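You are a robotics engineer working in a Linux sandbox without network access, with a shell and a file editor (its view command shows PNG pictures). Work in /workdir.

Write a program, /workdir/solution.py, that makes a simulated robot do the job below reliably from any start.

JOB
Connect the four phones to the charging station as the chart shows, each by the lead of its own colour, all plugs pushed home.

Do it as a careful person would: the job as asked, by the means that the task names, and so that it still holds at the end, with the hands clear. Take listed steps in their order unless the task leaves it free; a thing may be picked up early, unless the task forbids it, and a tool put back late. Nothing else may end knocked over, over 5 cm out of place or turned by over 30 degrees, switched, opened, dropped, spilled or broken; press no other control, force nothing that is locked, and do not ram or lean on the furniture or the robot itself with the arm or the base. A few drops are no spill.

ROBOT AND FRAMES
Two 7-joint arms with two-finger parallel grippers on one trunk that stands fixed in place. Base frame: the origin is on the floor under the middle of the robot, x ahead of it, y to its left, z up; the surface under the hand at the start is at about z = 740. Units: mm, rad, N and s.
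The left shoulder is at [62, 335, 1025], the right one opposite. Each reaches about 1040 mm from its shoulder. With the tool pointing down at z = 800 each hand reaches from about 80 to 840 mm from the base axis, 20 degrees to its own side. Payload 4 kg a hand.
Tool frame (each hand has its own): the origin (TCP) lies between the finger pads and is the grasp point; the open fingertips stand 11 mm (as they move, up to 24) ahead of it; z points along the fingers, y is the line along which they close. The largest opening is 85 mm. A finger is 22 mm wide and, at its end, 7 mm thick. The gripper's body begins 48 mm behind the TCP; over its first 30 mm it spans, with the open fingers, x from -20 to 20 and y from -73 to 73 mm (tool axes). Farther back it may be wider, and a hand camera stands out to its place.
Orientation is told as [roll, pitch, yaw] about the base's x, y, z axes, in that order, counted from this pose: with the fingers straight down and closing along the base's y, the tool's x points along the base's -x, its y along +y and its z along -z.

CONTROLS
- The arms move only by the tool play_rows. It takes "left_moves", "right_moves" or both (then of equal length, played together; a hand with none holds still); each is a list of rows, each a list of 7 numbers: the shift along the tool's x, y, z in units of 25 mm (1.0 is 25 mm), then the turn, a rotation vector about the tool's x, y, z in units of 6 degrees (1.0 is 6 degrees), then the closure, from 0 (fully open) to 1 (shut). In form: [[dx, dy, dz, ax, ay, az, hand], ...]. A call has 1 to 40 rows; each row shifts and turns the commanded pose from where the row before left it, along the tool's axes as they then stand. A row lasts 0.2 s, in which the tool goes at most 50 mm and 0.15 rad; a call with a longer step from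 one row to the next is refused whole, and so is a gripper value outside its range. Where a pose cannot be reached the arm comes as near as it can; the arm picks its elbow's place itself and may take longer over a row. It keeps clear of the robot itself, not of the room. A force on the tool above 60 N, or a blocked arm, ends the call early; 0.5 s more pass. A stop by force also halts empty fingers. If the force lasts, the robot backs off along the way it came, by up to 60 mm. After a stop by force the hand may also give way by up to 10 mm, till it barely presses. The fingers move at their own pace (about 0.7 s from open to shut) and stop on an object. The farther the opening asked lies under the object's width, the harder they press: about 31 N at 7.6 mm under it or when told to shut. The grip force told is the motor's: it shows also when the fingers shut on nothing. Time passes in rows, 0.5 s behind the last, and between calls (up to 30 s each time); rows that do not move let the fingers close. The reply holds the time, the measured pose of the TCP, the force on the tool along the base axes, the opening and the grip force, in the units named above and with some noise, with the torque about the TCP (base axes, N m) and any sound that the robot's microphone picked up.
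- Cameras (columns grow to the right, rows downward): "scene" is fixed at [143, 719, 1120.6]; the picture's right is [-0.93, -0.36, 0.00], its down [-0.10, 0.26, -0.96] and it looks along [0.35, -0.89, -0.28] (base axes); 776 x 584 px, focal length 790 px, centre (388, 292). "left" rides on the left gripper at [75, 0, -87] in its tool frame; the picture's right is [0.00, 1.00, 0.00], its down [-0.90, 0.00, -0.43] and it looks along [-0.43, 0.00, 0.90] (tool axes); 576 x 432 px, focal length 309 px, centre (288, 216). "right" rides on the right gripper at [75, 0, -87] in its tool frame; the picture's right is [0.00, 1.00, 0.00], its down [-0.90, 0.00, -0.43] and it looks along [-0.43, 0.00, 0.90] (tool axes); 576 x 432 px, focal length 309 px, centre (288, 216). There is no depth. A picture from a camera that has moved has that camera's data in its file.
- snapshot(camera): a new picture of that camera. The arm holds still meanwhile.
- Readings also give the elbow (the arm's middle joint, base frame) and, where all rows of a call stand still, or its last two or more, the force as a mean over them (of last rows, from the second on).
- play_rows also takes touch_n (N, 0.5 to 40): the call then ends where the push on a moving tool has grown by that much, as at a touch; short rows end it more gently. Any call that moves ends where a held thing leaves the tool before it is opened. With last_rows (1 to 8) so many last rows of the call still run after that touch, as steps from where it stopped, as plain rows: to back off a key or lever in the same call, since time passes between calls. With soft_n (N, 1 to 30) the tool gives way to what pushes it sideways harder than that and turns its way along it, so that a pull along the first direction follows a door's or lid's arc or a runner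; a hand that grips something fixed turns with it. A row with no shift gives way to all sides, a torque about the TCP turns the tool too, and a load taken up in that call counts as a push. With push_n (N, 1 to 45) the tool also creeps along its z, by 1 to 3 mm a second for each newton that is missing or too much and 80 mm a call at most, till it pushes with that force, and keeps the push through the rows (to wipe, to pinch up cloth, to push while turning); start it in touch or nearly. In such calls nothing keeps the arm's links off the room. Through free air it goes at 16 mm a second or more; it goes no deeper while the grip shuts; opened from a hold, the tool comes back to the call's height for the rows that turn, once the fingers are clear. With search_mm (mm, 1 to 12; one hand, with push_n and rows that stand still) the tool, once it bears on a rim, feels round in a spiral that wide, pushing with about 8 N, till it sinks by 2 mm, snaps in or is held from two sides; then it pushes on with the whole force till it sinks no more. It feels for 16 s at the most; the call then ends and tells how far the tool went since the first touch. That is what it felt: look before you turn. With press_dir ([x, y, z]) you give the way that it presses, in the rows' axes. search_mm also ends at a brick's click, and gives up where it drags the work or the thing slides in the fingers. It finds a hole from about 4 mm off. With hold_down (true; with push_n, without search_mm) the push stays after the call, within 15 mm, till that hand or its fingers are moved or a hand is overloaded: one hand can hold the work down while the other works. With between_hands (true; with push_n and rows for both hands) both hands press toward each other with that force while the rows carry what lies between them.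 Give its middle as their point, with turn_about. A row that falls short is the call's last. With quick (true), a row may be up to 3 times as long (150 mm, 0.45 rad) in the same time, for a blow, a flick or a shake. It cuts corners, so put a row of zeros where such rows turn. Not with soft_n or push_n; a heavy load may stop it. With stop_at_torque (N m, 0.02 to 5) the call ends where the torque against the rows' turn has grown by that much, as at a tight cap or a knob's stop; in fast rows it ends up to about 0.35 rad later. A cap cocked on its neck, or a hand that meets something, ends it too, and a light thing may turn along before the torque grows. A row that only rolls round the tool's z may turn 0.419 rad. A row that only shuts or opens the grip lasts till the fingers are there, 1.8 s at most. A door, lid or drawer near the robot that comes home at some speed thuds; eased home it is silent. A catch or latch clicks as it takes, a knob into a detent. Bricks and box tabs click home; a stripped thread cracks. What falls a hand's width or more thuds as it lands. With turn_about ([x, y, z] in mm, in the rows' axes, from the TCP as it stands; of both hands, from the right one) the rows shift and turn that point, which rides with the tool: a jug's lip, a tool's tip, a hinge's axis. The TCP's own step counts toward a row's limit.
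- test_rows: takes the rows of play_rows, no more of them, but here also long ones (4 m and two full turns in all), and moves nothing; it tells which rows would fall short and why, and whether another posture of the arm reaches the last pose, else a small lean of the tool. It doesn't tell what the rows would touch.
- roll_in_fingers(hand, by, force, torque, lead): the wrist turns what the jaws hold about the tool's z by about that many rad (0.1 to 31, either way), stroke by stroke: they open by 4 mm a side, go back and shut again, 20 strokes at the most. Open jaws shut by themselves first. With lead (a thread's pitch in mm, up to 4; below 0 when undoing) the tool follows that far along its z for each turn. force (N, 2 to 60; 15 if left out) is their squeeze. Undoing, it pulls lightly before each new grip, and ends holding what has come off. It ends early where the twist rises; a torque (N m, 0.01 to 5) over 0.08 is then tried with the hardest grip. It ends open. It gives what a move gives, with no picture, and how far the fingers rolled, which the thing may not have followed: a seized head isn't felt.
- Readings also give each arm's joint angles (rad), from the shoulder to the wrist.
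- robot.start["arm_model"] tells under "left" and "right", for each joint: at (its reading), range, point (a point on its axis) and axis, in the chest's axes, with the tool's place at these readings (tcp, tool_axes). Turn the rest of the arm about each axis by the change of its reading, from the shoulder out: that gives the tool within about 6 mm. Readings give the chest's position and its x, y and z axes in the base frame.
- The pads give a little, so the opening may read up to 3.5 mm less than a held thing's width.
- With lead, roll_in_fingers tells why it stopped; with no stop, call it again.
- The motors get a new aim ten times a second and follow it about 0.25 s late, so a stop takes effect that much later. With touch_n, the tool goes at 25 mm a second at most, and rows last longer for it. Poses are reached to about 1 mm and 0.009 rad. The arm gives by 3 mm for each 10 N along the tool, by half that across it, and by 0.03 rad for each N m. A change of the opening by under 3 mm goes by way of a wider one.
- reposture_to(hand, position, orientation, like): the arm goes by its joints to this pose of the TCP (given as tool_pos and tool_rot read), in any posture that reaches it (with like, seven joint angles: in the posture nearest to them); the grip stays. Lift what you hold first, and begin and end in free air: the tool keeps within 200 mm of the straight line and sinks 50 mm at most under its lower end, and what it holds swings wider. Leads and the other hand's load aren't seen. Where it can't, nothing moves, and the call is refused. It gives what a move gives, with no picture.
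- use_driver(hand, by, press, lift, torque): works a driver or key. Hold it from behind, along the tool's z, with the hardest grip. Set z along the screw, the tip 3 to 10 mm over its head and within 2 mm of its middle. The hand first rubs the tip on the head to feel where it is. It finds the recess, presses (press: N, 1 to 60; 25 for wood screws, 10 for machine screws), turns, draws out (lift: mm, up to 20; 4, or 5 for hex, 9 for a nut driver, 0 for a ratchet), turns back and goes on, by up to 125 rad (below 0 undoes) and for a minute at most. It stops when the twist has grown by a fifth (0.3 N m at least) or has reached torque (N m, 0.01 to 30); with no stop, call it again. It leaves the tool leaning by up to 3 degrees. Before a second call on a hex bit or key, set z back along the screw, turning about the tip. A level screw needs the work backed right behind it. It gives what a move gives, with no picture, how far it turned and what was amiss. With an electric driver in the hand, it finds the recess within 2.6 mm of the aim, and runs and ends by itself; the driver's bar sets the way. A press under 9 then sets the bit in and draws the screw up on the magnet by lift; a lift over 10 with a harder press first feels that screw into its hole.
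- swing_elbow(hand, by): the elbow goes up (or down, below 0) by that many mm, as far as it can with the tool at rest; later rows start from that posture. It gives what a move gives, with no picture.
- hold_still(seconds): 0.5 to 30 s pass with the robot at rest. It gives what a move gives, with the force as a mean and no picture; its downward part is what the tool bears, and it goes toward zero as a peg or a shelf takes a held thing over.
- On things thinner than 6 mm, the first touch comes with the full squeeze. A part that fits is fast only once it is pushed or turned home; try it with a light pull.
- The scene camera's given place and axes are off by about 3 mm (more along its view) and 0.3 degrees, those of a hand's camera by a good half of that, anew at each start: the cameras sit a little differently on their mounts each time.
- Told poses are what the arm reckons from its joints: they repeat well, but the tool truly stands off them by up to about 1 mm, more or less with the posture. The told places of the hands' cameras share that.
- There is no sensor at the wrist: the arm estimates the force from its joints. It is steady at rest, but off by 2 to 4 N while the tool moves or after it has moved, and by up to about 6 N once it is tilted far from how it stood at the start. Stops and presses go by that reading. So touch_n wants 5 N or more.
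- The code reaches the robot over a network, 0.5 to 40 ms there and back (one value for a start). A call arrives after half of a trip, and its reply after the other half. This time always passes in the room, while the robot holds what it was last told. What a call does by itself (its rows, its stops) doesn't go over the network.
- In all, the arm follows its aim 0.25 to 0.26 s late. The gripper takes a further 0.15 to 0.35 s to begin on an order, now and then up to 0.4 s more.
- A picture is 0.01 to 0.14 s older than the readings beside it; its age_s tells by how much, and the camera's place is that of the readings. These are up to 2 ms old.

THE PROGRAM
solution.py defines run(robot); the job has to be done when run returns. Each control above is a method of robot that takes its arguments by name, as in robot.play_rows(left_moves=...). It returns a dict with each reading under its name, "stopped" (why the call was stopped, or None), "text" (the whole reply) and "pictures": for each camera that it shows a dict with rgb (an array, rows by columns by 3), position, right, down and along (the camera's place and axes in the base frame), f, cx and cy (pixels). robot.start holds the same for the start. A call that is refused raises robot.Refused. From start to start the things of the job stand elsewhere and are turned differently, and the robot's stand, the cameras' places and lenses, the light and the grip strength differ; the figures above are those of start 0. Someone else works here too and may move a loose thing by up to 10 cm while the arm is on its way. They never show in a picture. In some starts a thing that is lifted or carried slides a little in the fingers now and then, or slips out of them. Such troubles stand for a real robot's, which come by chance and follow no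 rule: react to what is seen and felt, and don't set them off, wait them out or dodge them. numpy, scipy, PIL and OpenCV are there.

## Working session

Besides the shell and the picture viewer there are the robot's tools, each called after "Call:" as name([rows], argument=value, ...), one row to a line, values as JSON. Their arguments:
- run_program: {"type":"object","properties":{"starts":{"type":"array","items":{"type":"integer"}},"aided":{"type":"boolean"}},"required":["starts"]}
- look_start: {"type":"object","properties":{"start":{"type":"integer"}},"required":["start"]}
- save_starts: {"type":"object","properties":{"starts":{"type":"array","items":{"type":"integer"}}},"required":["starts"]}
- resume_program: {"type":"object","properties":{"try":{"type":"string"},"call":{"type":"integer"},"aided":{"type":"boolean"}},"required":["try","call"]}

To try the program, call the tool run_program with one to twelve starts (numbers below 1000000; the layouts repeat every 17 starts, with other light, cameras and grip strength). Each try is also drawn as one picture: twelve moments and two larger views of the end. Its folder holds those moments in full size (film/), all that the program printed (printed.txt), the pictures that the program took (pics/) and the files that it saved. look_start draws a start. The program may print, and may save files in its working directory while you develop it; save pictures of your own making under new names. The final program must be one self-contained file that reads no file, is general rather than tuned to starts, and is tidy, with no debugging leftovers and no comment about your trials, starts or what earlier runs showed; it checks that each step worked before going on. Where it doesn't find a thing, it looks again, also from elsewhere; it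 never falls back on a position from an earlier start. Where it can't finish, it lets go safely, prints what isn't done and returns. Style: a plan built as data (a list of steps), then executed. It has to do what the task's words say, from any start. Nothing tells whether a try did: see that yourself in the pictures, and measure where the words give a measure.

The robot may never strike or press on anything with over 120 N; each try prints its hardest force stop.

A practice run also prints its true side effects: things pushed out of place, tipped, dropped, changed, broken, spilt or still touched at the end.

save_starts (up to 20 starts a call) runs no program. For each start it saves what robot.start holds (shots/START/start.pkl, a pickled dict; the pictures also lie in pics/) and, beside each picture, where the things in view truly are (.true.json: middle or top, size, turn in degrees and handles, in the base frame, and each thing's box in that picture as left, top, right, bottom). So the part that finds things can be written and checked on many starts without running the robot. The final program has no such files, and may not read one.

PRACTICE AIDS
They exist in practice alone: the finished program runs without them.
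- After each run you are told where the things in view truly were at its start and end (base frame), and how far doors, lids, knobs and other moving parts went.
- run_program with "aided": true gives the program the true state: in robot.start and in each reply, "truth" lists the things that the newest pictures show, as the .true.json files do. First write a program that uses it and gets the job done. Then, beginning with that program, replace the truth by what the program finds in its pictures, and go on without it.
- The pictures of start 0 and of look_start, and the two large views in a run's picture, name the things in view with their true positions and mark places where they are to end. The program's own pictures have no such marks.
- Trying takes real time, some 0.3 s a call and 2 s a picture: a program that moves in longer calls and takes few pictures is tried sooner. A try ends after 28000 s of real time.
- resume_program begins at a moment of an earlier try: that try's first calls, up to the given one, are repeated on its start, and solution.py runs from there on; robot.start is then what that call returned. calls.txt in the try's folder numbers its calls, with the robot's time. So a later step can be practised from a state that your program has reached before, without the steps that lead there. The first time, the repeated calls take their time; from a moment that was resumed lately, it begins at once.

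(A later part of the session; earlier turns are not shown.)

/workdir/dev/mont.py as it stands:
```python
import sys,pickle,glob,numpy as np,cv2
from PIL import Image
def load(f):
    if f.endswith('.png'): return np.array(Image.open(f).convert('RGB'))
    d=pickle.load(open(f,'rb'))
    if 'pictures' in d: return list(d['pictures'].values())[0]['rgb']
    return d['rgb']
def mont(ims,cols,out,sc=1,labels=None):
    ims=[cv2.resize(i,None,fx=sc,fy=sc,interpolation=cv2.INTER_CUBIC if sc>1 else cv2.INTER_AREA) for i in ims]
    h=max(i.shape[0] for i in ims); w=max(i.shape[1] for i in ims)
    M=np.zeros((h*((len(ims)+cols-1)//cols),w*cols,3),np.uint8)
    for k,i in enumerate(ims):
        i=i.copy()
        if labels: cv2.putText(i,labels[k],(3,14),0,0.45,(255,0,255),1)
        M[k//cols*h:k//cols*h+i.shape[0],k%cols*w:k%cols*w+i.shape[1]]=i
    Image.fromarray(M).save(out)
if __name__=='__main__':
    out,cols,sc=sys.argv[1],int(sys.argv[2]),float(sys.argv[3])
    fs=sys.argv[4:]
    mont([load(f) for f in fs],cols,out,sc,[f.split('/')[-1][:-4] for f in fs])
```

View /workdir/runs/029_start59/film.png

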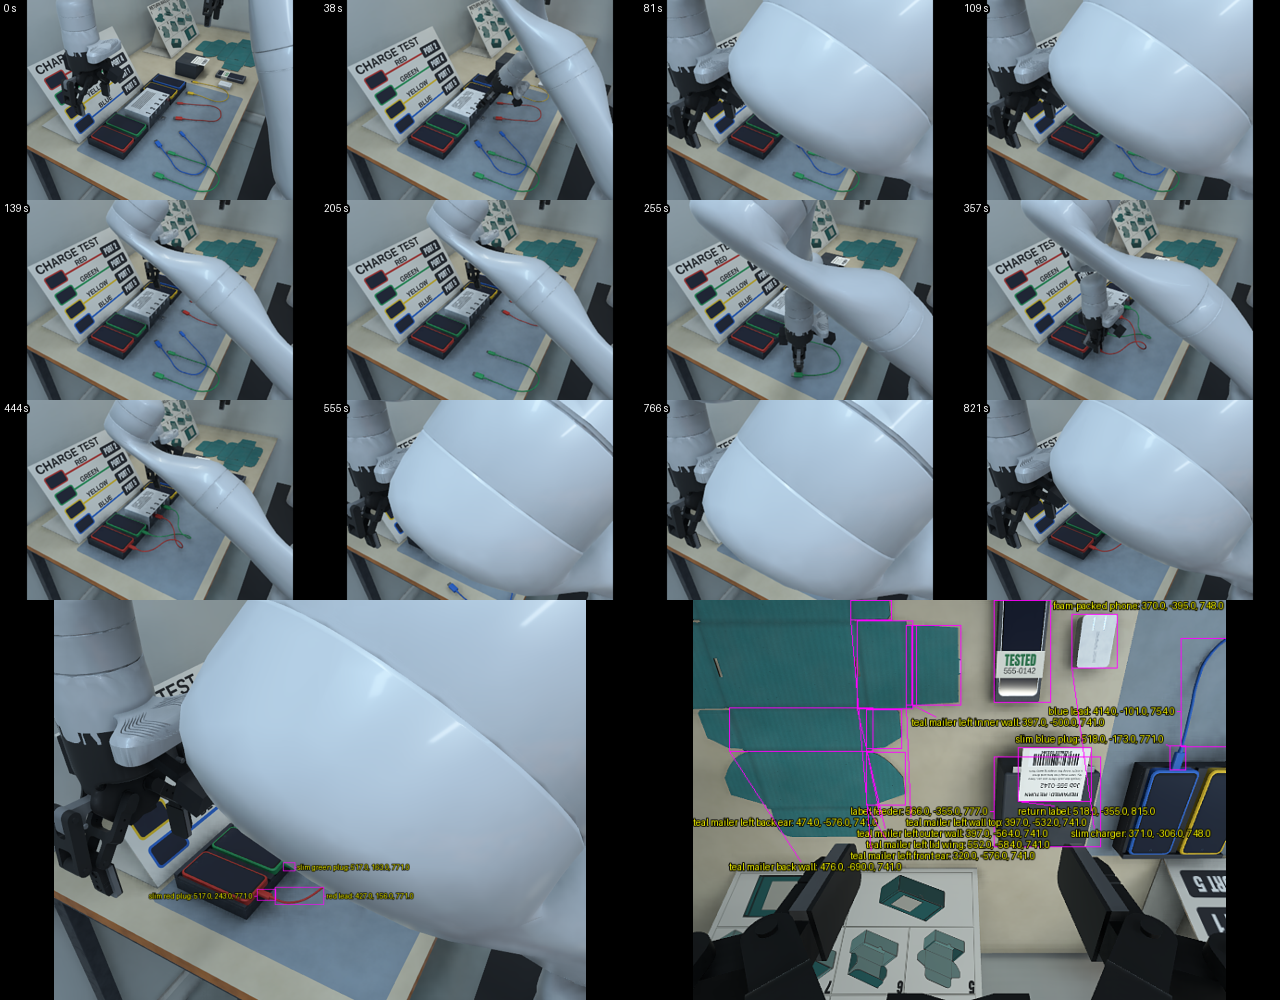

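```bash
cd /workdir && ls runs/029_start59/pics/*.png | tail -9 && python3 dev/mont.py /tmp/s59_end.png 3 1.0 $(ls runs/029_start59/pics/*.png | tail -9)
```

```text
runs/029_start59/pics/554_left.png
runs/029_start59/pics/558_right.png
runs/029_start59/pics/560_right.png
runs/029_start59/pics/562_right.png
runs/029_start59/pics/567_left.png
runs/029_start59/pics/569_left.png
runs/029_start59/pics/571_left.png
runs/029_start59/pics/573_left.png
runs/029_start59/pics/575_left.png
```

View /tmp/s59_end.png

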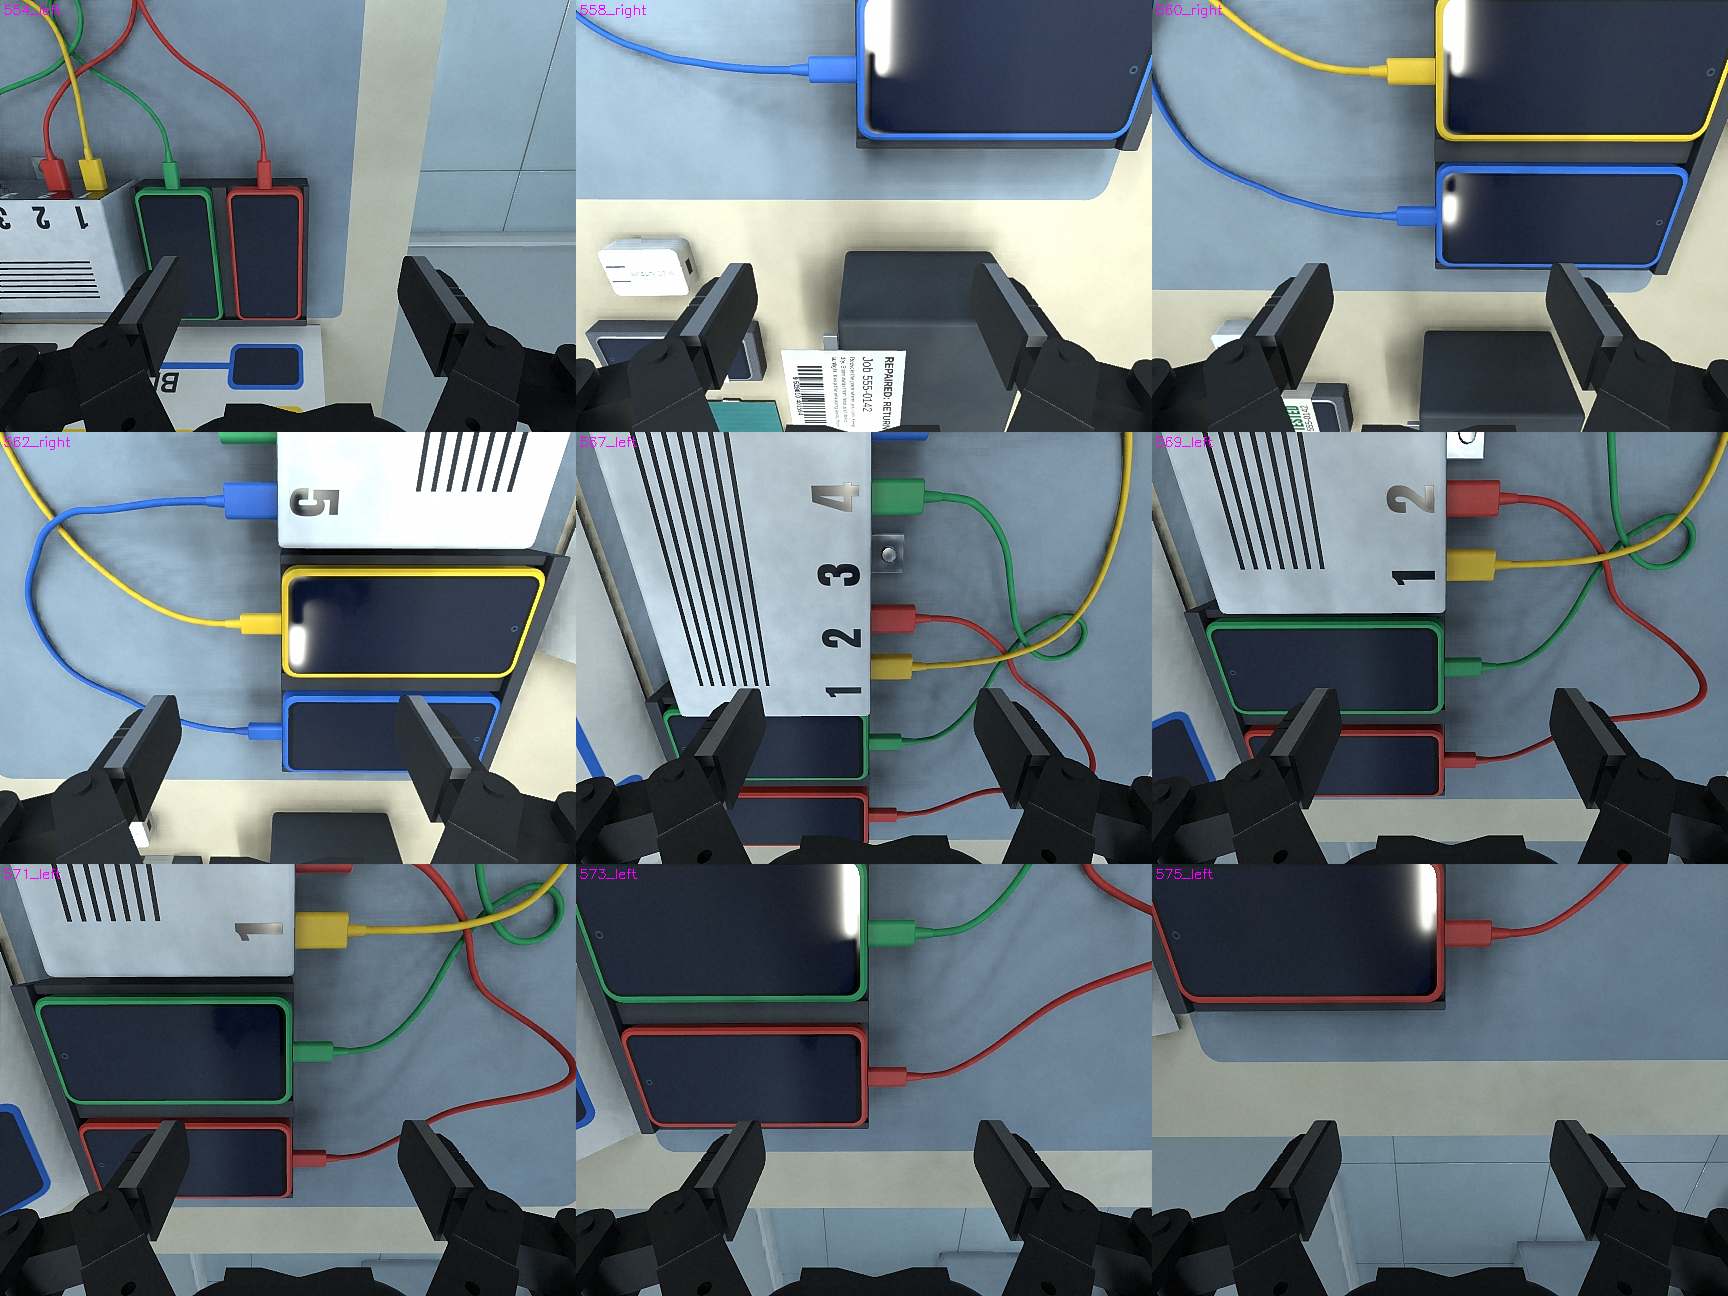

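Call:
run_program(starts=[60,61,62,63,64,65,66,67], aided=false)

```text
start 60: the program ran to its end; ended at 775 s after 499 calls; force stops 0; side effects: none; picture: runs/030_start60/film.png
truly, at the start (base frame, mm): red lead middle [299.0, -32.0, 742.0]; wide red plug middle [404.0, 16.0, 744.0], turned -87.0 degrees; slim red plug middle [409.0, -84.0, 743.0], turned -92.0 degrees; green lead middle [337.0, 200.0, 742.0]; wide green plug middle [405.0, 297.0, 744.0], turned -60.0 degrees; slim green plug middle [455.0, 210.0, 743.0], turned -60.0 degrees; yellow lead middle [379.0, -45.0, 743.0]; wide yellow plug middle [494.0, -7.0, 744.0], turned -98.0 degrees; slim yellow plug middle [479.0, -106.0, 743.0], turned -98.0 degrees; blue lead middle [317.0, 0.0, 743.0]; wide blue plug middle [423.0, 52.0, 744.0], turned -89.0 degrees; slim blue plug middle [426.0, -48.0, 743.0], turned -89.0 degrees; red cased phone middle [596.0, 243.0, 771.0], turned -90.0 degrees; green cased phone middle [596.0, 163.0, 771.0], turned -90.0 degrees; return label middle [518.0, -355.0, 815.0], turned -90.0 degrees; blue cased phone middle [596.0, -173.0, 771.0], turned -90.0 degrees
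truly, at the end (base frame, mm): red lead middle [437.0, 149.0, 761.0]; wide red plug middle [517.0, 67.0, 774.0], turned -90.0 degrees; slim red plug middle [517.0, 243.0, 771.0], turned -90.0 degrees; green lead middle [433.0, 91.0, 758.0]; wide green plug middle [517.0, 3.0, 774.0], turned -90.0 degrees; slim green plug middle [517.0, 163.0, 771.0], turned -90.0 degrees; yellow lead middle [418.0, 0.0, 755.0]; wide yellow plug middle [517.0, 99.0, 774.0], turned -90.0 degrees; slim yellow plug middle [517.0, -93.0, 771.0], turned -90.0 degrees; blue lead middle [414.0, -100.0, 754.0]; wide blue plug middle [517.0, -29.0, 774.0], turned -90.0 degrees; slim blue plug middle [517.0, -173.0, 771.0], turned -90.0 degrees; return label middle [518.0, -355.0, 815.0], turned -90.0 degrees; label feeder middle [566.0, -355.0, 777.0], turned -90.0 degrees; teal mailer left inner wall middle [397.0, -500.0, 741.0], turned to -0.0 degrees (shut 90.0, open 0.0); teal mailer left wall top middle [397.0, -531.0, 741.0], turned to -0.0 degrees (shut 90.0, open 0.0)
truly, parts that move: teal mailer left inner wall turns from 90 (shut) to 0 (open) degrees: -0 at the start, -0 to -0 on the way, -0 at the end; teal mailer left wall top turns from 90 (shut) to 0 (open) degrees: -0 at the start, -0 to -0 on the way, -0 at the end
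chart: red to port 2, green to port 4, yellow to port 1, blue to port 5
done: all plugs are home

start 61: the program ran to its end; ended at 725 s after 469 calls; force stops 0; side effects: none; picture: runs/030_start61/film.png
truly, at the start (base frame, mm): red lead middle [424.0, -124.0, 742.0]; wide red plug middle [509.0, -41.0, 744.0], turned -71.0 degrees; slim red plug middle [542.0, -135.0, 743.0], turned -71.0 degrees; green lead middle [488.0, 242.0, 742.0]; wide green plug middle [604.0, 268.0, 744.0], turned -102.0 degrees; slim green plug middle [583.0, 171.0, 743.0], turned -102.0 degrees; yellow lead middle [462.0, -293.0, 742.0]; wide yellow plug middle [533.0, -217.0, 744.0], turned -55.0 degrees; slim yellow plug middle [590.0, -299.0, 743.0], turned -55.0 degrees; blue lead middle [478.0, 129.0, 742.0]; wide blue plug middle [597.0, 130.0, 744.0], turned -115.0 degrees; slim blue plug middle [555.0, 39.0, 743.0], turned -115.0 degrees; return label middle [618.0, -405.0, 815.0], turned -90.0 degrees; blue cased phone middle [696.0, -223.0, 771.0], turned -90.0 degrees; red cased phone middle [696.0, 193.0, 771.0], turned -90.0 degrees; yellow cased phone middle [696.0, -143.0, 771.0], turned -90.0 degrees
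truly, at the end (base frame, mm): red lead middle [536.0, 99.0, 762.0]; wide red plug middle [617.0, 17.0, 774.0], turned -90.0 degrees; slim red plug middle [617.0, 192.0, 771.0], turned -90.0 degrees; green lead middle [532.0, 40.0, 758.0]; wide green plug middle [617.0, -47.0, 774.0], turned -90.0 degrees; slim green plug middle [617.0, 113.0, 771.0], turned -90.0 degrees; yellow lead middle [521.0, -32.0, 756.0]; wide yellow plug middle [616.0, 49.0, 774.0], turned -90.0 degrees; slim yellow plug middle [618.0, -143.0, 771.0], turned -90.0 degrees; blue lead middle [514.0, -150.0, 754.0]; wide blue plug middle [617.0, -79.0, 774.0], turned -90.0 degrees; slim blue plug middle [617.0, -224.0, 771.0], turned -90.0 degrees; return label middle [618.0, -405.0, 815.0], turned -90.0 degrees; foam-packed phone middle [470.0, -445.0, 748.0], turned 0.0 degrees; teal mailer left inner wall middle [497.0, -550.0, 741.0], turned to -0.0 degrees (shut 90.0, open 0.0); slim charger middle [470.0, -356.0, 748.0], turned 2.0 degrees
truly, parts that move: teal mailer left inner wall turns from 90 (shut) to 0 (open) degrees: -0 at the start, -0 to -0 on the way, -0 at the end
chart: red to port 2, green to port 4, yellow to port 1, blue to port 5
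done: all plugs are home

start 62: the program ran to its end; ended at 868 s after 543 calls; force stops 0; side effects: none; picture: runs/030_start62/film.png
truly, at the start (base frame, mm): red lead middle [266.0, -52.0, 743.0]; wide red plug middle [383.0, -28.0, 744.0], turned -103.0 degrees; slim red plug middle [359.0, -126.0, 744.0], turned -103.0 degrees; green lead middle [302.0, 94.0, 742.0]; wide green plug middle [409.0, 146.0, 744.0], turned -89.0 degrees; slim green plug middle [410.0, 46.0, 743.0], turned -89.0 degrees; yellow lead middle [339.0, -321.0, 742.0]; wide yellow plug middle [457.0, -323.0, 744.0], turned -116.0 degrees; slim yellow plug middle [414.0, -413.0, 743.0], turned -116.0 degrees; blue lead middle [336.0, -126.0, 742.0]; wide blue plug middle [445.0, -79.0, 744.0], turned -91.0 degrees; slim blue plug middle [443.0, -179.0, 743.0], turned -91.0 degrees; red cased phone middle [546.0, 93.0, 771.0], turned -90.0 degrees; green cased phone middle [546.0, 13.0, 771.0], turned -90.0 degrees; return label middle [468.0, -505.0, 815.0], turned -90.0 degrees; blue cased phone middle [546.0, -323.0, 771.0], turned -90.0 degrees
truly, at the end (base frame, mm): red lead middle [377.0, 4.0, 771.0]; wide red plug middle [467.0, -83.0, 774.0], turned -90.0 degrees; slim red plug middle [467.0, 93.0, 771.0], turned -90.0 degrees; green lead middle [375.0, -63.0, 768.0]; wide green plug middle [467.0, -147.0, 774.0], turned -90.0 degrees; slim green plug middle [467.0, 13.0, 771.0], turned -90.0 degrees; yellow lead middle [368.0, -147.0, 758.0]; wide yellow plug middle [467.0, -51.0, 774.0], turned -90.0 degrees; slim yellow plug middle [468.0, -243.0, 771.0], turned -90.0 degrees; blue lead middle [364.0, -251.0, 755.0]; wide blue plug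 middle [467.0, -179.0, 774.0], turned -90.0 degrees; slim blue plug middle [467.0, -323.0, 771.0], turned -90.0 degrees; return label middle [468.0, -505.0, 815.0], turned -90.0 degrees; label feeder middle [516.0, -505.0, 777.0], turned -90.0 degrees; blue cased phone middle [546.0, -323.0, 771.0], turned -90.0 degrees; slim charger middle [320.0, -455.0, 748.0], turned 0.0 degrees
chart: red to port 2, green to port 4, yellow to port 1, blue to port 5
done: all plugs are home

start 63: the program ran to its end; ended at 678 s after 438 calls; force stops 0; side effects: none; picture: runs/030_start63/film.png
truly, at the start (base frame, mm): red lead middle [329.0, -155.0, 742.0]; wide red plug middle [445.0, -131.0, 744.0], turned -103.0 degrees; slim red plug middle [422.0, -228.0, 743.0], turned -103.0 degrees; green lead middle [333.0, 13.0, 742.0]; wide green plug middle [439.0, 67.0, 744.0], turned -88.0 degrees; slim green plug middle [443.0, -33.0, 743.0], turned -88.0 degrees; yellow lead middle [367.0, -368.0, 742.0]; wide yellow plug middle [475.0, -320.0, 744.0], turned -91.0 degrees; slim yellow plug middle [474.0, -420.0, 743.0], turned -91.0 degrees; blue lead middle [381.0, -31.0, 743.0]; wide blue plug middle [488.0, 22.0, 744.0], turned -88.0 degrees; slim blue plug middle [490.0, -77.0, 743.0], turned -88.0 degrees; return label middle [518.0, -505.0, 815.0], turned -90.0 degrees; red cased phone middle [596.0, 93.0, 771.0], turned -90.0 degrees; blue cased phone middle [596.0, -323.0, 771.0], turned -90.0 degrees; label feeder middle [566.0, -505.0, 777.0], turned -90.0 degrees
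truly, at the end (base frame, mm): red lead middle [426.0, 6.0, 772.0]; wide red plug middle [517.0, -83.0, 774.0], turned -90.0 degrees; slim red plug middle [517.0, 93.0, 771.0], turned -90.0 degrees; green lead middle [433.0, -61.0, 758.0]; wide green plug middle [517.0, -147.0, 774.0], turned -90.0 degrees; slim green plug middle [517.0, 13.0, 771.0], turned -90.0 degrees; yellow lead middle [418.0, -147.0, 756.0]; wide yellow plug middle [517.0, -51.0, 774.0], turned -90.0 degrees; slim yellow plug middle [518.0, -243.0, 771.0], turned -90.0 degrees; blue lead middle [414.0, -250.0, 754.0]; wide blue plug middle [517.0, -179.0, 774.0], turned -90.0 degrees; slim blue plug middle [518.0, -323.0, 771.0], turned -90.0 degrees; return label middle [518.0, -505.0, 815.0], turned -90.0 degrees; label feeder middle [566.0, -505.0, 777.0], turned -90.0 degrees; slim charger middle [370.0, -455.0, 748.0], turned 0.0 degrees; foam-packed phone middle [370.0, -545.0, 748.0], turned 0.0 degrees
truly, parts that move: teal mailer left inner wall turns from 90 (shut) to 0 (open) degrees: -0 at the start, -0 to -0 on the way, -0 at the end
chart: red to port 2, green to port 4, yellow to port 1, blue to port 5
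done: all plugs are home

start 64: the program ran to its end; ended at 593 s after 404 calls; force stops 0; side effects: none; picture: runs/030_start64/film.png
truly, at the start (base frame, mm): red lead middle [382.0, -9.0, 743.0]; wide red plug middle [497.0, 22.0, 744.0], turned -100.0 degrees; slim red plug middle [479.0, -77.0, 743.0], turned -100.0 degrees; green lead middle [495.0, 351.0, 742.0]; wide green plug middle [613.0, 336.0, 744.0], turned -122.0 degrees; slim green plug middle [560.0, 251.0, 743.0], turned -122.0 degrees; yellow lead middle [309.0, -95.0, 741.0]; wide yellow plug middle [395.0, -13.0, 744.0], turned -71.0 degrees; slim yellow plug middle [427.0, -108.0, 743.0], turned -71.0 degrees; blue lead middle [431.0, 156.0, 742.0]; wide blue plug middle [536.0, 211.0, 744.0], turned -87.0 degrees; slim blue plug middle [541.0, 111.0, 743.0], turned -87.0 degrees; return label middle [568.0, -355.0, 815.0], turned -90.0 degrees; blue cased phone middle [646.0, -173.0, 771.0], turned -90.0 degrees; yellow cased phone middle [646.0, -93.0, 771.0], turned -90.0 degrees; slim charger middle [420.0, -305.0, 748.0], turned 0.0 degrees
truly, at the end (base frame, mm): red lead middle [486.0, 149.0, 761.0]; wide red plug middle [567.0, 67.0, 774.0], turned -90.0 degrees; slim red plug middle [567.0, 243.0, 771.0], turned -90.0 degrees; green lead middle [482.0, 92.0, 759.0]; wide green plug middle [567.0, 3.0, 774.0], turned -90.0 degrees; slim green plug middle [567.0, 163.0, 771.0], turned -90.0 degrees; yellow lead middle [468.0, 3.0, 756.0]; wide yellow plug middle [567.0, 99.0, 774.0], turned -90.0 degrees; slim yellow plug middle [567.0, -93.0, 771.0], turned -90.0 degrees; blue lead middle [464.0, -100.0, 754.0]; wide blue plug middle [567.0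, -29.0, 774.0], turned -90.0 degrees; slim blue plug middle [568.0, -173.0, 771.0], turned -90.0 degrees; return label middle [568.0, -355.0, 815.0], turned -90.0 degrees; teal mailer left inner wall middle [447.0, -500.0, 741.0], turned to -0.0 degrees (shut 90.0, open 0.0); foam-packed phone middle [420.0, -395.0, 748.0], turned 0.0 degrees; teal mailer left wall top middle [447.0, -532.0, 741.0], turned to -0.0 degrees (shut 90.0, open 0.0)
truly, parts that move: teal mailer left inner wall turns from 90 (shut) to 0 (open) degrees: -0 at the start, -0 to -0 on the way, -0 at the end; teal mailer left wall top turns from 90 (shut) to 0 (open) degrees: -0 at the start, -0 to -0 on the way, -0 at the end
chart: red to port 2, green to port 4, yellow to port 1, blue to port 5
done: all plugs are home

start 65: the program ran to its end; ended at 768 s after 498 calls; force stops 0; side effects: none; picture: runs/030_start65/film.png
truly, at the start (base frame, mm): red lead middle [338.0, -117.0, 743.0]; wide red plug middle [398.0, -9.0, 745.0], turned -55.0 degrees; slim red plug middle [455.0, -103.0, 743.0], turned -55.0 degrees; green lead middle [276.0, 168.0, 742.0]; wide green plug middle [393.0, 190.0, 744.0], turned -104.0 degrees; slim green plug middle [368.0, 93.0, 743.0], turned -104.0 degrees; yellow lead middle [331.0, -338.0, 742.0]; wide yellow plug middle [405.0, -249.0, 744.0], turned -62.0 degrees; slim yellow plug middle [453.0, -337.0, 743.0], turned -62.0 degrees; blue lead middle [343.0, -2.0, 742.0]; wide blue plug middle [445.0, 60.0, 744.0], turned -83.0 degrees; slim blue plug middle [456.0, -40.0, 743.0], turned -83.0 degrees; blue cased phone middle [596.0, -273.0, 771.0], turned -90.0 degrees; yellow cased phone middle [596.0,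 -193.0, 771.0], turned -90.0 degrees; return label middle [518.0, -455.0, 815.0], turned -90.0 degrees; red cased phone middle [596.0, 143.0, 771.0], turned -90.0 degrees
truly, at the end (base frame, mm): red lead middle [427.0, 55.0, 771.0]; wide red plug middle [517.0, -33.0, 774.0], turned -90.0 degrees; slim red plug middle [517.0, 143.0, 771.0], turned -90.0 degrees; green lead middle [427.0, -14.0, 768.0]; wide green plug middle [517.0, -97.0, 774.0], turned -90.0 degrees; slim green plug middle [517.0, 63.0, 771.0], turned -90.0 degrees; yellow lead middle [418.0, -93.0, 756.0]; wide yellow plug middle [517.0, -1.0, 774.0], turned -90.0 degrees; slim yellow plug middle [518.0, -193.0, 771.0], turned -90.0 degrees; blue lead middle [414.0, -201.0, 755.0]; wide blue plug middle [517.0, -129.0, 774.0], turned -90.0 degrees; slim blue plug middle [518.0, -273.0, 771.0], turned -90.0 degrees; return label middle [518.0, -455.0, 815.0], turned -90.0 degrees; label feeder middle [566.0, -455.0, 777.0], turned -90.0 degrees; foam-packed phone middle [370.0, -495.0, 748.0], turned 0.0 degrees; slim charger middle [370.0, -405.0, 748.0], turned 0.0 degrees
chart: red to port 2, green to port 4, yellow to port 1, blue to port 5
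done: all plugs are home

start 66: the program ran to its end; ended at 692 s after 467 calls; force stops 0; side effects: none; picture: runs/030_start66/film.png
truly, at the start (base frame, mm): red lead middle [235.0, -69.0, 743.0]; wide red plug middle [330.0, 21.0, 745.0], turned -71.0 degrees; slim red plug middle [348.0, -111.0, 744.0], turned -79.0 degrees; green lead middle [299.0, 227.0, 742.0]; wide green plug middle [417.0, 217.0, 744.0], turned -120.0 degrees; slim green plug middle [367.0, 131.0, 743.0], turned -120.0 degrees; yellow lead middle [325.0, -125.0, 742.0]; wide yellow plug middle [441.0, -148.0, 744.0], turned -126.0 degrees; slim yellow plug middle [382.0, -229.0, 743.0], turned -126.0 degrees; blue lead middle [304.0, 22.0, 742.0]; wide blue plug middle [417.0, 55.0, 744.0], turned -97.0 degrees; slim blue plug middle [403.0, -46.0, 743.0], turned -98.0 degrees; return label middle [468.0, -455.0, 815.0], turned -90.0 degrees; blue cased phone middle [546.0, -273.0, 771.0], turned -90.0 degrees; label feeder middle [516.0, -455.0, 777.0], turned -90.0 degrees; yellow cased phone middle [546.0, -193.0, 771.0], turned -90.0 degrees
truly, at the end (base frame, mm): red lead middle [376.0, 55.0, 771.0]; wide red plug middle [467.0, -33.0, 774.0], turned -90.0 degrees; slim red plug middle [467.0, 143.0, 771.0], turned -90.0 degrees; green lead middle [376.0, -13.0, 768.0]; wide green plug middle [467.0, -97.0, 774.0], turned -90.0 degrees; slim green plug middle [467.0, 63.0, 771.0], turned -90.0 degrees; yellow lead middle [368.0, -97.0, 756.0]; wide yellow plug middle [467.0, -1.0, 774.0], turned -90.0 degrees; slim yellow plug middle [467.0, -192.0, 771.0], turned -90.0 degrees; blue lead middle [364.0, -201.0, 755.0]; wide blue plug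 middle [466.0, -129.0, 775.0], turned -90.0 degrees; slim blue plug middle [468.0, -273.0, 771.0], turned -90.0 degrees; return label middle [468.0, -455.0, 815.0], turned -90.0 degrees; label feeder middle [516.0, -455.0, 777.0], turned -90.0 degrees; foam-packed phone middle [320.0, -495.0, 748.0], turned 0.0 degrees; slim charger middle [320.0, -405.0, 748.0], turned 0.0 degrees
chart: red to port 2, green to port 4, yellow to port 1, blue to port 5
done: all plugs are home

start 67: the program ran to its end; ended at 666 s after 443 calls; force stops 0; side effects: none; picture: runs/030_start67/film.png
truly, at the start (base frame, mm): red lead middle [369.0, 30.0, 743.0]; wide red plug middle [488.0, 47.0, 744.0], turned -107.0 degrees; slim red plug middle [457.0, -49.0, 743.0], turned -106.0 degrees; green lead middle [388.0, 201.0, 742.0]; wide green plug middle [494.0, 254.0, 744.0], turned -88.0 degrees; slim green plug middle [497.0, 154.0, 743.0], turned -88.0 degrees; yellow lead middle [267.0, -189.0, 741.0]; wide yellow plug middle [351.0, -105.0, 744.0], turned -70.0 degrees; slim yellow plug middle [385.0, -199.0, 743.0], turned -70.0 degrees; blue lead middle [331.0, 47.0, 742.0]; wide blue plug middle [436.0, 105.0, 744.0], turned -87.0 degrees; slim blue plug middle [440.0, 5.0, 743.0], turned -87.0 degrees; blue cased phone middle [596.0, -223.0, 771.0], turned -90.0 degrees; return label middle [518.0, -405.0, 815.0], turned -90.0 degrees; yellow cased phone middle [596.0, -143.0, 771.0], turned -90.0 degrees; label feeder middle [566.0, -405.0, 777.0], turned -90.0 degrees
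truly, at the end (base frame, mm): red lead middle [425.0, 96.0, 774.0]; wide red plug middle [517.0, 17.0, 774.0], turned -90.0 degrees; slim red plug middle [517.0, 193.0, 771.0], turned -90.0 degrees; green lead middle [434.0, 40.0, 757.0]; wide green plug middle [517.0, -47.0, 774.0], turned -90.0 degrees; slim green plug middle [517.0, 113.0, 771.0], turned -90.0 degrees; yellow lead middle [418.0, -47.0, 756.0]; wide yellow plug middle [517.0, 49.0, 774.0], turned -90.0 degrees; slim yellow plug middle [518.0, -142.0, 771.0], turned -90.0 degrees; blue lead middle [414.0, -150.0, 754.0]; wide blue plug middle [517.0, -79.0, 774.0], turned -90.0 degrees; slim blue plug middle [518.0, -223.0, 771.0], turned -90.0 degrees; return label middle [518.0, -405.0, 815.0], turned -90.0 degrees; label feeder middle [566.0, -405.0, 777.0], turned -90.0 degrees; foam-packed phone middle [370.0, -445.0, 748.0], turned 0.0 degrees; teal mailer left inner wall middle [397.0, -550.0, 741.0], turned to -0.0 degrees (shut 90.0, open 0.0)
truly, parts that move: teal mailer left inner wall turns from 90 (shut) to 0 (open) degrees: -0 at the start, -0 to -0 on the way, -0 at the end
chart: red to port 2, green to port 4, yellow to port 1, blue to port 5
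done: all plugs are home
```

```bash
cd /workdir && ls runs/030_start61/pics/*.png | tail -9; ls runs/030_start66/pics/*.png | tail -9; grep -n "^def \|^class \|    def " solution.py | sed -n 1,200p
```

```text
runs/030_start61/pics/494_left.png
runs/030_start61/pics/498_right.png
runs/030_start61/pics/500_right.png
runs/030_start61/pics/502_right.png
runs/030_start61/pics/504_right.png
runs/030_start61/pics/509_left.png
runs/030_start61/pics/511_left.png
runs/030_start61/pics/513_left.png
runs/030_start61/pics/515_left.png
runs/030_start66/pics/491_left.png
runs/030_start66/pics/495_right.png
runs/030_start66/pics/497_right.png
runs/030_start66/pics/499_right.png
runs/030_start66/pics/501_right.png
runs/030_start66/pics/503_right.png
runs/030_start66/pics/507_left.png
runs/030_start66/pics/509_left.png
runs/030_start66/pics/511_left.png
77:class Trouble(Exception):
81:class Awkward(Trouble):
87:def turn(yaw=0.0, pitch=0.0, roll=0.0):
91:def tool_axes(yaw=0.0, pitch=0.0, roll=0.0):
95:def heading(yaw):
99:def bearing(vector):
103:def wrap(angle):
107:def grid(*ranges):
112:def span(half, step):
116:def run_along(line):
121:def resampled(line, count):
128:def maximise(score, start, steps):
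137:def lookup(image, pixels, outside=0.0):
144:class View:
147:    def __init__(self, rgb, position, axes, focal, centre, mat=None):
155:    def colour_strength(self):
166:    def strength_of(self, colour):
169:    def project(self, points):
173:    def at_height(self, pixels, z):
178:    def sample(self, image, points, outside=0.0):
181:    def spots_of_others(self, colour, z):
186:    def shows(self, points, labels):
197:    def near(self):
202:def mount_error(view, opening):
214:    def contrast(error, grey, reach):
219:    def roll_of(error):
236:def pose_of(place, yaw=0.0, pitch=0.0, roll=0.0, point=(0.0, 0.0, 0.0)):
241:def camera_at(place, yaw=0.0, pitch=0.0):
245:def fingertips_at(spot, height, yaw=0.0):
249:def shifted(pose, x=0.0, y=0.0, z=0.0):
253:def raised(pose):
257:class Arm:
260:    def __init__(self, robot, side):
269:    def set_frame(self, origin, yaw):
276:    def pose(self):
283:    def width(self):
287:    def gripping(self):
291:    def holding(self):
296:    def place_of(self, point):
302:    def shoulder(self):
305:    def strain(self, *spots, reach=UPRIGHT_REACH):
310:    def leaning_to(self, spot, height, yaw):
319:    def rows_through(self, poses, step, swing=0.14):
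333:    def can_go(self, *poses):
337:    def go(self, *poses, opening=None, step=45.0, pressing=False, tries=4):
362:    def settle(self, pose):
367:    def travel(self, pose, opening=None):
374:    def park(self):
389:    def wait(self, seconds):
392:    def grip(self, opening):
395:    def look(self, in_tool_axes=False):
406:    def look_down(self, spot, yaw=0.0):
412:    def measure_mount(self, spots):
422:    def look_from(self, place, yaw=0.0, pitch=0.0):
429:def outline(length, width, count):
439:def level(points, z):
443:def find_phone(view, colour):
464:    def inner_edge(pose):
473:def rim_score(view, kind, centres, yaw=0.0):
483:def find_socket(view, kind, near):
490:def port_offsets():
495:def find_station(view):
497:    def score(spots, yaw=0.0, scale=1.0):
509:def glyph(image):
523:def port_numerals(view):
530:def chart_labels(view):
552:def read_chart(view, numerals):
571:class Plug:
580:    def shape(self):
583:    def spot(self, along, across=0.0):
587:    def tail(self):
591:    def points(self):
598:    def __str__(self):
603:class Lead:
607:    def course_from(self, kind):
611:    def loose(self):
615:    def colour(self):
619:    def free(self):
623:    def ends(self):
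628:    def points(self):
633:def are_close(lead, other):
637:def colour_clouds(views):
656:def from_above(cloud):
664:def without_specks(cloud):
673:def phone_slide(cloud, socket):
683:def is_seen(views, plug):
690:def find_plug(cloud, colour, kind, other=None):
718:def fit_body(views, plug, freedom):
733:    def overlaps(pose):
750:def trace_cable(cloud, start, end=None):
778:def wideness(views, plug):
790:def find_lead(views, cloud, colour, seated_plugs):
811:def crossings(first, second):
813:    def cross(a, b):
823:def wholeness(views, cloud, colour, piece):
833:def find_covers(views, clouds, leads):
858:def seated(colour, kind, socket):
863:def lying(colour, kind, spot, yaw=0.0):
867:def u_shaped(*plugs):
879:def laid_in(lane, colour):
885:def other_leads(leads, colour):
890:def obstacles(leads, plug):
897:def room(spot, yaw, width, things):
913:def room_round(plug, things):
917:def crowding(spot, things):
924:def covered_at(layout, colour, kind="wide"):
930:def lying_on(layout, colours):
939:def on_top(layout, lead):
947:def best_pinch(layout, colour, kind, wanted, leeway):
951:    def pinch_at(index):
964:def middle_pinch(layout, colour):
968:def end_pinch(layout, colour, kind):
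974:def resting_places(layout, plug):
984:def free_spot(layout, plug, near):
986:    def cost(place):
993:class Planner:
1000:    def __init__(self, sockets, arms, handicaps):
1006:    def plan(self, layout):
1025:    def plan_for(self, layout, order):
1038:    def in_loop(self, lead, colour, margin):
1044:    def in_the_way(self, layout, order):
1051:    def reaching(self, *spots, reach=UPRIGHT_REACH):
1055:    def handicap(self, lead, kind):
1059:    def taking(self, layout, plug, goal):
1066:    def pinching(self, layout, colour):
1073:    def ways_to_move_lead(self, layout, colour):
1083:    def ways_to_move_plug(self, layout, plug):
1092:    def ways_to_unweave(self, layout, colour):
1097:        def count(course):
1107:    def ways_to_bring_near(self, layout, colour, spot):
1116:    def ways_aside(self, layout, colour, order, blocking):
1127:    def ways_in(self, layout, colour):
1146:    def ways_straight_in(self, layout, lead):
1160:def cheapest(choices):
1171:def body_ends(view, plug):
1182:def middle_line(view, plug):
1191:def gap_before(view, plug):
1202:def is_home(view, plug):
1209:class Grip:
1212:    def __init__(self, arm, plug, yaw):
1241:    def firm(self):
1245:    def held(self):
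1250:    def pose_for(self, plug):
1254:    def carry(self, pose):
1260:    def release(self):
1264:    def set_down(self, spot):
1270:    def press(self, goal):
1284:    def insert(self, socket):
1307:def pinch_cable(arm, colour, spot, yaw):
1325:def carry_cable(arm, waypoints, step=8.0):
1343:class Job:
1346:    def __init__(self, robot):
1353:    def park(self, but=None):
1358:    def sole_arm(self, spot):
1364:    def home(self, colour, kind):
1369:    def find_phones(self):
1388:    def line_up_arms(self):
1406:    def read_chart(self):
1423:    def survey(self, places):
1432:    def map_leads(self, views, clouds):
1434:        def leads_in(clouds):
1453:    def check_plugs(self):
1466:    def choose_hand(self, spot, yaws, goals, reach):
1468:        def effort(choice):
1481:    def take(self, plug, goal):
1485:    def pinch(self, colour, pinch, *goals):
1491:    def let_go(self):
1501:    def forgive(self, colour):
1508:    def plug_in(self, colour, kind, _):
1522:    def press_home(self, colour, kind, _):
1531:    def move_plug(self, colour, kind, spot):
1537:    def move_lead(self, colour, _, spot):
1553:    def lift_end(self, colour, kind, spot):
1566:    def push_back(self, colour, kind, spot):
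1576:    def next_steps(self):
1588:    def connect_leads(self):
1603:    def report(self):
1612:def run(robot):
```

```bash
cd /workdir && cat src/p8_job.py
```

```text
# ---------------------------------------------------------------- the job

MOST_STEPS = 40
MOST_PRESSES = 2                # on a plug that is in its socket but doesn't look home
CARRYING = 285.0                # the height of a lead's middle while its plugs hang clear
HOISTING = [(0.1, 60), (0.3, 120), (0.6, 170), (0.75, 215), (0.75, CARRYING)]   # way to its plugs, height
LAYING = [(10, 230), (0, 175), (-40, 140), (-100, 80), (-135, 6)]               # ahead of its plugs, height
MAP_VIEWS = [(-65, 0, 285, 0.27), (-160, 0, 285, 0.45), (-160, 190, 285, 0.45), (-80, 230, 285, 0.05)]
MORE_VIEWS = [(-230, 0, 285, 0.45), (-110, 100, 285, 0.45), (-150, 330, 285, 0.45)]   # camera's place, pitch


class Job:
    """What the robot knows of the job, and the steps that it can take."""

    def __init__(self, robot):
        self.robot = robot
        self.arms = [Arm(robot, side) for side in SIDE]
        self.numerals, self.sockets, self.layout = None, {}, None
        self.plugged, self.checked = set(), set()
        self.handicaps, self.presses = Counter(), Counter()

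    def park(self, but=None):
        for arm in self.arms:
            if arm is not but:
                arm.park()

    def sole_arm(self, spot):
        """The arm that is nearest to a spot, with the other one out of its way."""
        arm = min(self.arms, key=lambda arm: arm.strain(spot))
        self.park(but=arm)
        return arm

    def home(self, colour, kind):
        return seated(colour, kind, self.sockets[colour, kind])

    # ------------------------------------------------------------ looking

    def find_phones(self):
        """Look down on the table till all phones are seen; their row gives a first frame."""
        spots = {}
        for place in ([400, 0, 510], [480, 110, 480], [450, -90, 480], [300, 40, 480]):
            view = self.arms[0].look_from(place)
            found = {colour: find_phone(view, colour) for colour in COLOURS if colour not in spots}
            spots.update({colour: spot for colour, spot in found.items() if spot is not None})
            if len(spots) == len(COLOURS):
                break
        else:
            raise Trouble("not all of the phones can be seen")
        row = sorted(spots.values(), key=lambda spot: spot[1])
        middle, across = np.mean(row, axis=0), bearing(row[-1] - row[0])
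        for arm in self.arms:
            arm.set_frame(np.r_[middle, 0], across - np.pi / 2)
        for colour, spot in spots.items():
            offset = (spot - middle) @ heading(across)
            self.sockets[colour, "slim"] = np.array([PHONE_SET_BACK, offset, SHAPES["slim"].socket_z])

    def line_up_arms(self):
        """Each arm measures its camera's mount, then finds the station and the sockets on its side."""
        for arm in self.arms:
            arm.measure_mount([(-240, 100), (-200, 170), (-270, 20), (-170, 60)])
            for *place, pitch in ((-135, 0, 125, -0.6), (-105, 10, 160, -0.35), (-160, -15, 125, -0.7)):
                if station := find_station(arm.look_from(place, pitch=pitch)):
                    break
            else:
                raise Trouble("the station's ports can't be seen")
            arm.set_frame(*station)
            self.numerals = port_numerals(arm.look()) or self.numerals
            mine = [socket for socket in self.sockets.values() if socket[1] * arm.sign > 0]
            view = arm.look_from([-105, np.mean(mine, axis=0)[1], 160], pitch=-0.35)
            for socket in mine:
                if (seen := find_socket(view, "slim", socket)) is not None:
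                    dbg("socket", socket, seen)
                    socket[1] = seen[1]
            arm.park()

    def read_chart(self):
        """Match the chart's numerals with the ports'. The farther arm has more room to tilt its hand."""
        if not self.numerals:
            raise Trouble("the ports' numbers can't be read")
        arm, chart = max(self.arms, key=lambda arm: arm.strain([0, 0])), {}
        for *place, pitch in ((-130, 0, 290, -0.9), (-70, 50, 250, -0.9),
                              (-70, -50, 250, -0.9), (-160, 0, 220, -1.1)):
            chart.update(read_chart(arm.look_from(place, pitch=pitch), self.numerals))
            if len(set(chart.values())) == len(COLOURS):
                break
        else:
            raise Trouble("the chart can't be read")
        arm.park()
        print("chart:", ", ".join(f"{colour} to port {chart[colour] + 1}" for colour in COLOURS))
        for colour, port in chart.items():
            self.sockets[colour, "wide"] = np.array([0, port_offsets()[port], SHAPES["wide"].socket_z])

    def survey(self, places):
        """Views from these places, each hand looking on its own side and the nearer one in the middle."""
        central, views = min(self.arms, key=lambda arm: arm.strain([0, 0])), []
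        for arm in sorted(self.arms, key=lambda arm: arm.aim[2]):
            views += [arm.look_from([x, arm.sign * y, z], pitch=pitch)
                      for x, y, z, pitch in places if y or arm is central]
            arm.park()
        return views

    def map_leads(self, views, clouds):
        """Work out where each plug is and how the cables lie, with more views where that is in doubt."""
        def leads_in(clouds):
            plugs = [self.home(*key) for key in sorted(self.plugged)]
            found = [find_lead(views, cloud, colour, [plug for plug in plugs if plug.colour == colour])
                     for colour, cloud in clouds.items()]
            return {lead.colour: lead for lead in found if lead}

        self.plugged = {key for key in self.plugged if is_seen(views, self.home(*key))}
        leads = leads_in(clouds)
        if len(leads) < len(COLOURS) or any(plug.hidden for lead in leads.values() for plug in lead.loose):
            views += self.survey(MORE_VIEWS)
            clouds = colour_clouds(views)
            leads = leads_in(clouds)
        for cover in find_covers(views, clouds, leads):
            if cover.certainty < 0.35:
                spot = leads[cover.lower].course[cover.index]
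                views.append(self.sole_arm(spot).look_down(spot))
        self.park()
        self.layout = Layout(leads, find_covers(views, clouds, leads))
        dbg("   covers", [(c.upper[0], c.lower[0], int(c.index), round(float(c.certainty), 2)) for c in self.layout.covers])
        dbg_map(self, clouds, *self.layout)

    def check_plugs(self):
        """Look straight down on every socket that has its plug; gives the steps that are still needed."""
        for key in sorted(self.plugged, key=lambda key: self.sockets[key][1]):
            socket = self.sockets[key]
            arm = self.sole_arm(socket)
            view = arm.look_from([2, socket[1], 200], arm.sign * np.pi / 2)
            if is_home(view, self.home(*key)):
                self.checked.add(key)
        return [Step("press_home", *key) for key in sorted(self.plugged - self.checked)
                if self.presses[key] < MOST_PRESSES]

    # ------------------------------------------------------------ taking hold

    def choose_hand(self, spot, yaws, goals, reach):
        """The arm and its yaw for a grip at a spot; one that also reaches the goals is preferred."""
        def effort(choice):
            arm, yaw = choice
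            return arm.strain(spot, *goals, reach=reach) + abs(yaw - 0.9 * arm.sign) / 40

        choices = [(arm, wrap(yaw) + 2 * np.pi * turns)
                   for arm in self.arms for yaw in yaws for turns in (0, arm.sign)]
        for arm, yaw in sorted(choices, key=effort):
            stance = arm.leaning_to if reach == LEANING_REACH else fingertips_at
            down = stance(spot, 0, yaw - 0.08 * arm.sign)
            if -1.4 < yaw * arm.sign < 5.0 and arm.can_go(raised(down), down):
                return arm, yaw
        raise Awkward("neither hand can get at a lead")

    def take(self, plug, goal):
        arm, yaw = self.choose_hand(plug.spot(-GRIP_BACK), [plug.yaw], [goal], UPRIGHT_REACH)
        return Grip(arm, plug, yaw)

    def pinch(self, colour, pinch, *goals):
        """Pinch a cable; gives the arm that has it and that hand's yaw."""
        arm, yaw = self.choose_hand(pinch.spot, [pinch.yaw, pinch.yaw + np.pi], goals, LEANING_REACH)
        pinch_cable(arm, colour, pinch.spot, yaw)
        return arm, yaw

    def let_go(self):
        """Lay down on the mat what a hand may still hold, and open it."""
        for arm in self.arms:
            if arm.holding:
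                x, y, z, yaw = arm.aim[:4]
                spot = [np.clip(x - 0.5 * z, -220, -90), y]
                arm.go(arm.leaning_to(spot, z / 2, yaw), arm.leaning_to(spot, 4, yaw), step=8.0)
            if arm.gripping:
                arm.grip(arm.width + 10)

    def forgive(self, colour):
        """What failed with a lead may work now that it lies anew."""
        for kind in (*SHAPES, None):
            self.handicaps[colour, kind] = 0

    # ------------------------------------------------------------ the steps of a plan

    def plug_in(self, colour, kind, _):
        """Take a plug to its socket and push it in; if it won't go in, lay it down for another try."""
        plug = self.layout.leads[colour].plugs[kind]
        if np.linalg.norm(plug.centre - self.home(colour, kind).centre) > 12:
            grip = self.take(plug, self.home(colour, kind).tail)
            if not grip.insert(self.sockets[colour, kind]):
                grip.set_down(free_spot(self.layout, plug, self.sockets[colour, kind]))
                raise Trouble(f"{plug} did not go in")
            grip.release()
        else:
            self.press_home(colour, kind, None)
        self.plugged.add((colour, kind))
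        self.forgive(colour)

    def press_home(self, colour, kind, _):
        """Set a plug straight in its socket and push it the rest of its way in."""
        self.presses[colour, kind] += 1
        home = self.home(colour, kind)
        grip = self.take(replace(home, centre=home.centre - [3, 0, 0]), home.tail)
        mouth, height = grip.held.spot(home.shape.body / 2), grip.held.centre[2]
        grip.press(replace(home, centre=np.array([home.centre[0], mouth[1], height])))
        grip.release()

    def move_plug(self, colour, kind, spot):
        """Lift one plug over what lies next to it and set it down at a spot."""
        self.take(self.layout.leads[colour].plugs[kind], spot).set_down(spot)
        self.handicaps[colour, "by plugs"] += 1.0
        self.forgive(colour)

    def move_lead(self, colour, _, spot):
        """Lift a lead by its middle over the others, and lay it down with its plugs round a spot."""
        ends, pinch = self.layout.leads[colour].ends, middle_pinch(self.layout, colour)
        arm, yaw = self.pinch(colour, pinch, (pinch.spot + ends) / 2, spot)
        untwisted = np.pi / 2 * np.sign(np.cos(yaw - pinch.yaw))
        turned = arm.sign * (arm.sign * untwisted % (2 * np.pi))
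        laying = [(spot + [ahead, 0], height, turned) for ahead, height in LAYING]
        carry_cable(arm, [(pinch.spot + way * (ends - pinch.spot), height, yaw) for way, height in HOISTING])
        carry_cable(arm, [(spot - [15, 0], CARRYING, turned), laying[0]], step=12.0)
        arm.wait(2.0)
        carry_cable(arm, laying[1:])
        arm.grip(14.0)
        self.handicaps[colour, spot[1]] += 0.5
        self.handicaps[colour, "by plugs"] = 0.0
        self.forgive(colour)

    def lift_end(self, colour, kind, spot):
        """Lift a plug that can't be taken as it lies by its cable, and lay it down at a spot."""
        ends, pinch = self.layout.leads[colour].ends, end_pinch(self.layout, colour, kind)
        arm, yaw = self.pinch(colour, pinch, spot)
        turned = arm.sign * np.clip(arm.sign * (yaw - bearing(ends - pinch.spot)), -0.6, 4.8)
        length, over = pinch.length, 0.7 * ends + 0.3 * pinch.spot
        first, last = spot + [15, 0], spot + [15 - 0.85 * length, 0]
        carry_cable(arm, [(over, 0.8 * length, yaw), (over, length + 60, yaw), (first, length + 60, turned)])
        laying = [(first, length - 10), ((spot + last) / 2, 0.6 * length), (last, 4)]
        carry_cable(arm, [(place, height, turned) for place, height in laying])
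        arm.grip(14.0)
        self.forgive(colour)

    def push_back(self, colour, kind, spot):
        """Slide a phone whose socket is at a spot back into its holder, a finger to each side of that."""
        socket = self.sockets[colour, kind]
        arm = self.sole_arm(socket)
        home = fingertips_at(socket - [FINGER_HALF_WIDTH - 2, 0, 0], socket[2] - 3)
        if arm.travel(shifted(home, x=spot[0] - 10), opening=28.0):
            arm.go(home, shifted(home, x=-6), step=4.0, pressing=True)

    # ------------------------------------------------------------ planning and carrying out

    def next_steps(self):
        """Look at the bench and give the steps that are left, in their order."""
        self.checked = set()
        views = self.survey(MAP_VIEWS)
        clouds = colour_clouds(views)
        for colour, cloud in clouds.items():
            socket = self.sockets[colour, "slim"]
            if slide := phone_slide(cloud, socket):
                dbg_map(self, clouds, {}, None)
                return [Step("push_back", colour, "slim", socket[:2] - [slide, 0])]
        self.map_leads(views, clouds)
        return Planner(self.sockets, self.arms, self.handicaps).plan(self.layout) or self.check_plugs()

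    def connect_leads(self):
        """Take the first step of the plan, then look and plan afresh: cables seldom lie as foreseen."""
        for _ in range(MOST_STEPS):
            steps = self.next_steps()
            dbg_plan(steps)
            if not steps:
                return
            action, colour, kind, spot = steps[0]
            try:
                getattr(self, action)(colour, kind, spot)
            except (Trouble, self.robot.Refused) as trouble:
                print(f"{trouble}; looking again")
                dbg("TROUBLE", trouble)
                self.let_go()
                self.handicaps[colour, kind] += BARRED if isinstance(trouble, Awkward) else 1.5
        raise Trouble("too many steps have failed")

    def report(self):
        missing = [str(Plug(colour, kind, None, 0.0)) for colour in COLOURS for kind in SHAPES
                   if (colour, kind) not in (self.checked or self.plugged)]
        if missing:
            print("not done; still to be pushed home:", ", ".join(missing))
        else:
            print("done: all plugs are home")


def run(robot):
    job = Job(robot)
    plan = [job.park, job.find_phones, job.line_up_arms, job.read_chart, job.connect_leads]
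    try:
        for step in plan:
            step()
    except Exception as trouble:    # whatever it is, the hands still have to let go and stand clear
        print(f"giving up: {trouble}")
    job.let_go()
    job.park()
    job.report()
    dbg_end(job)
```

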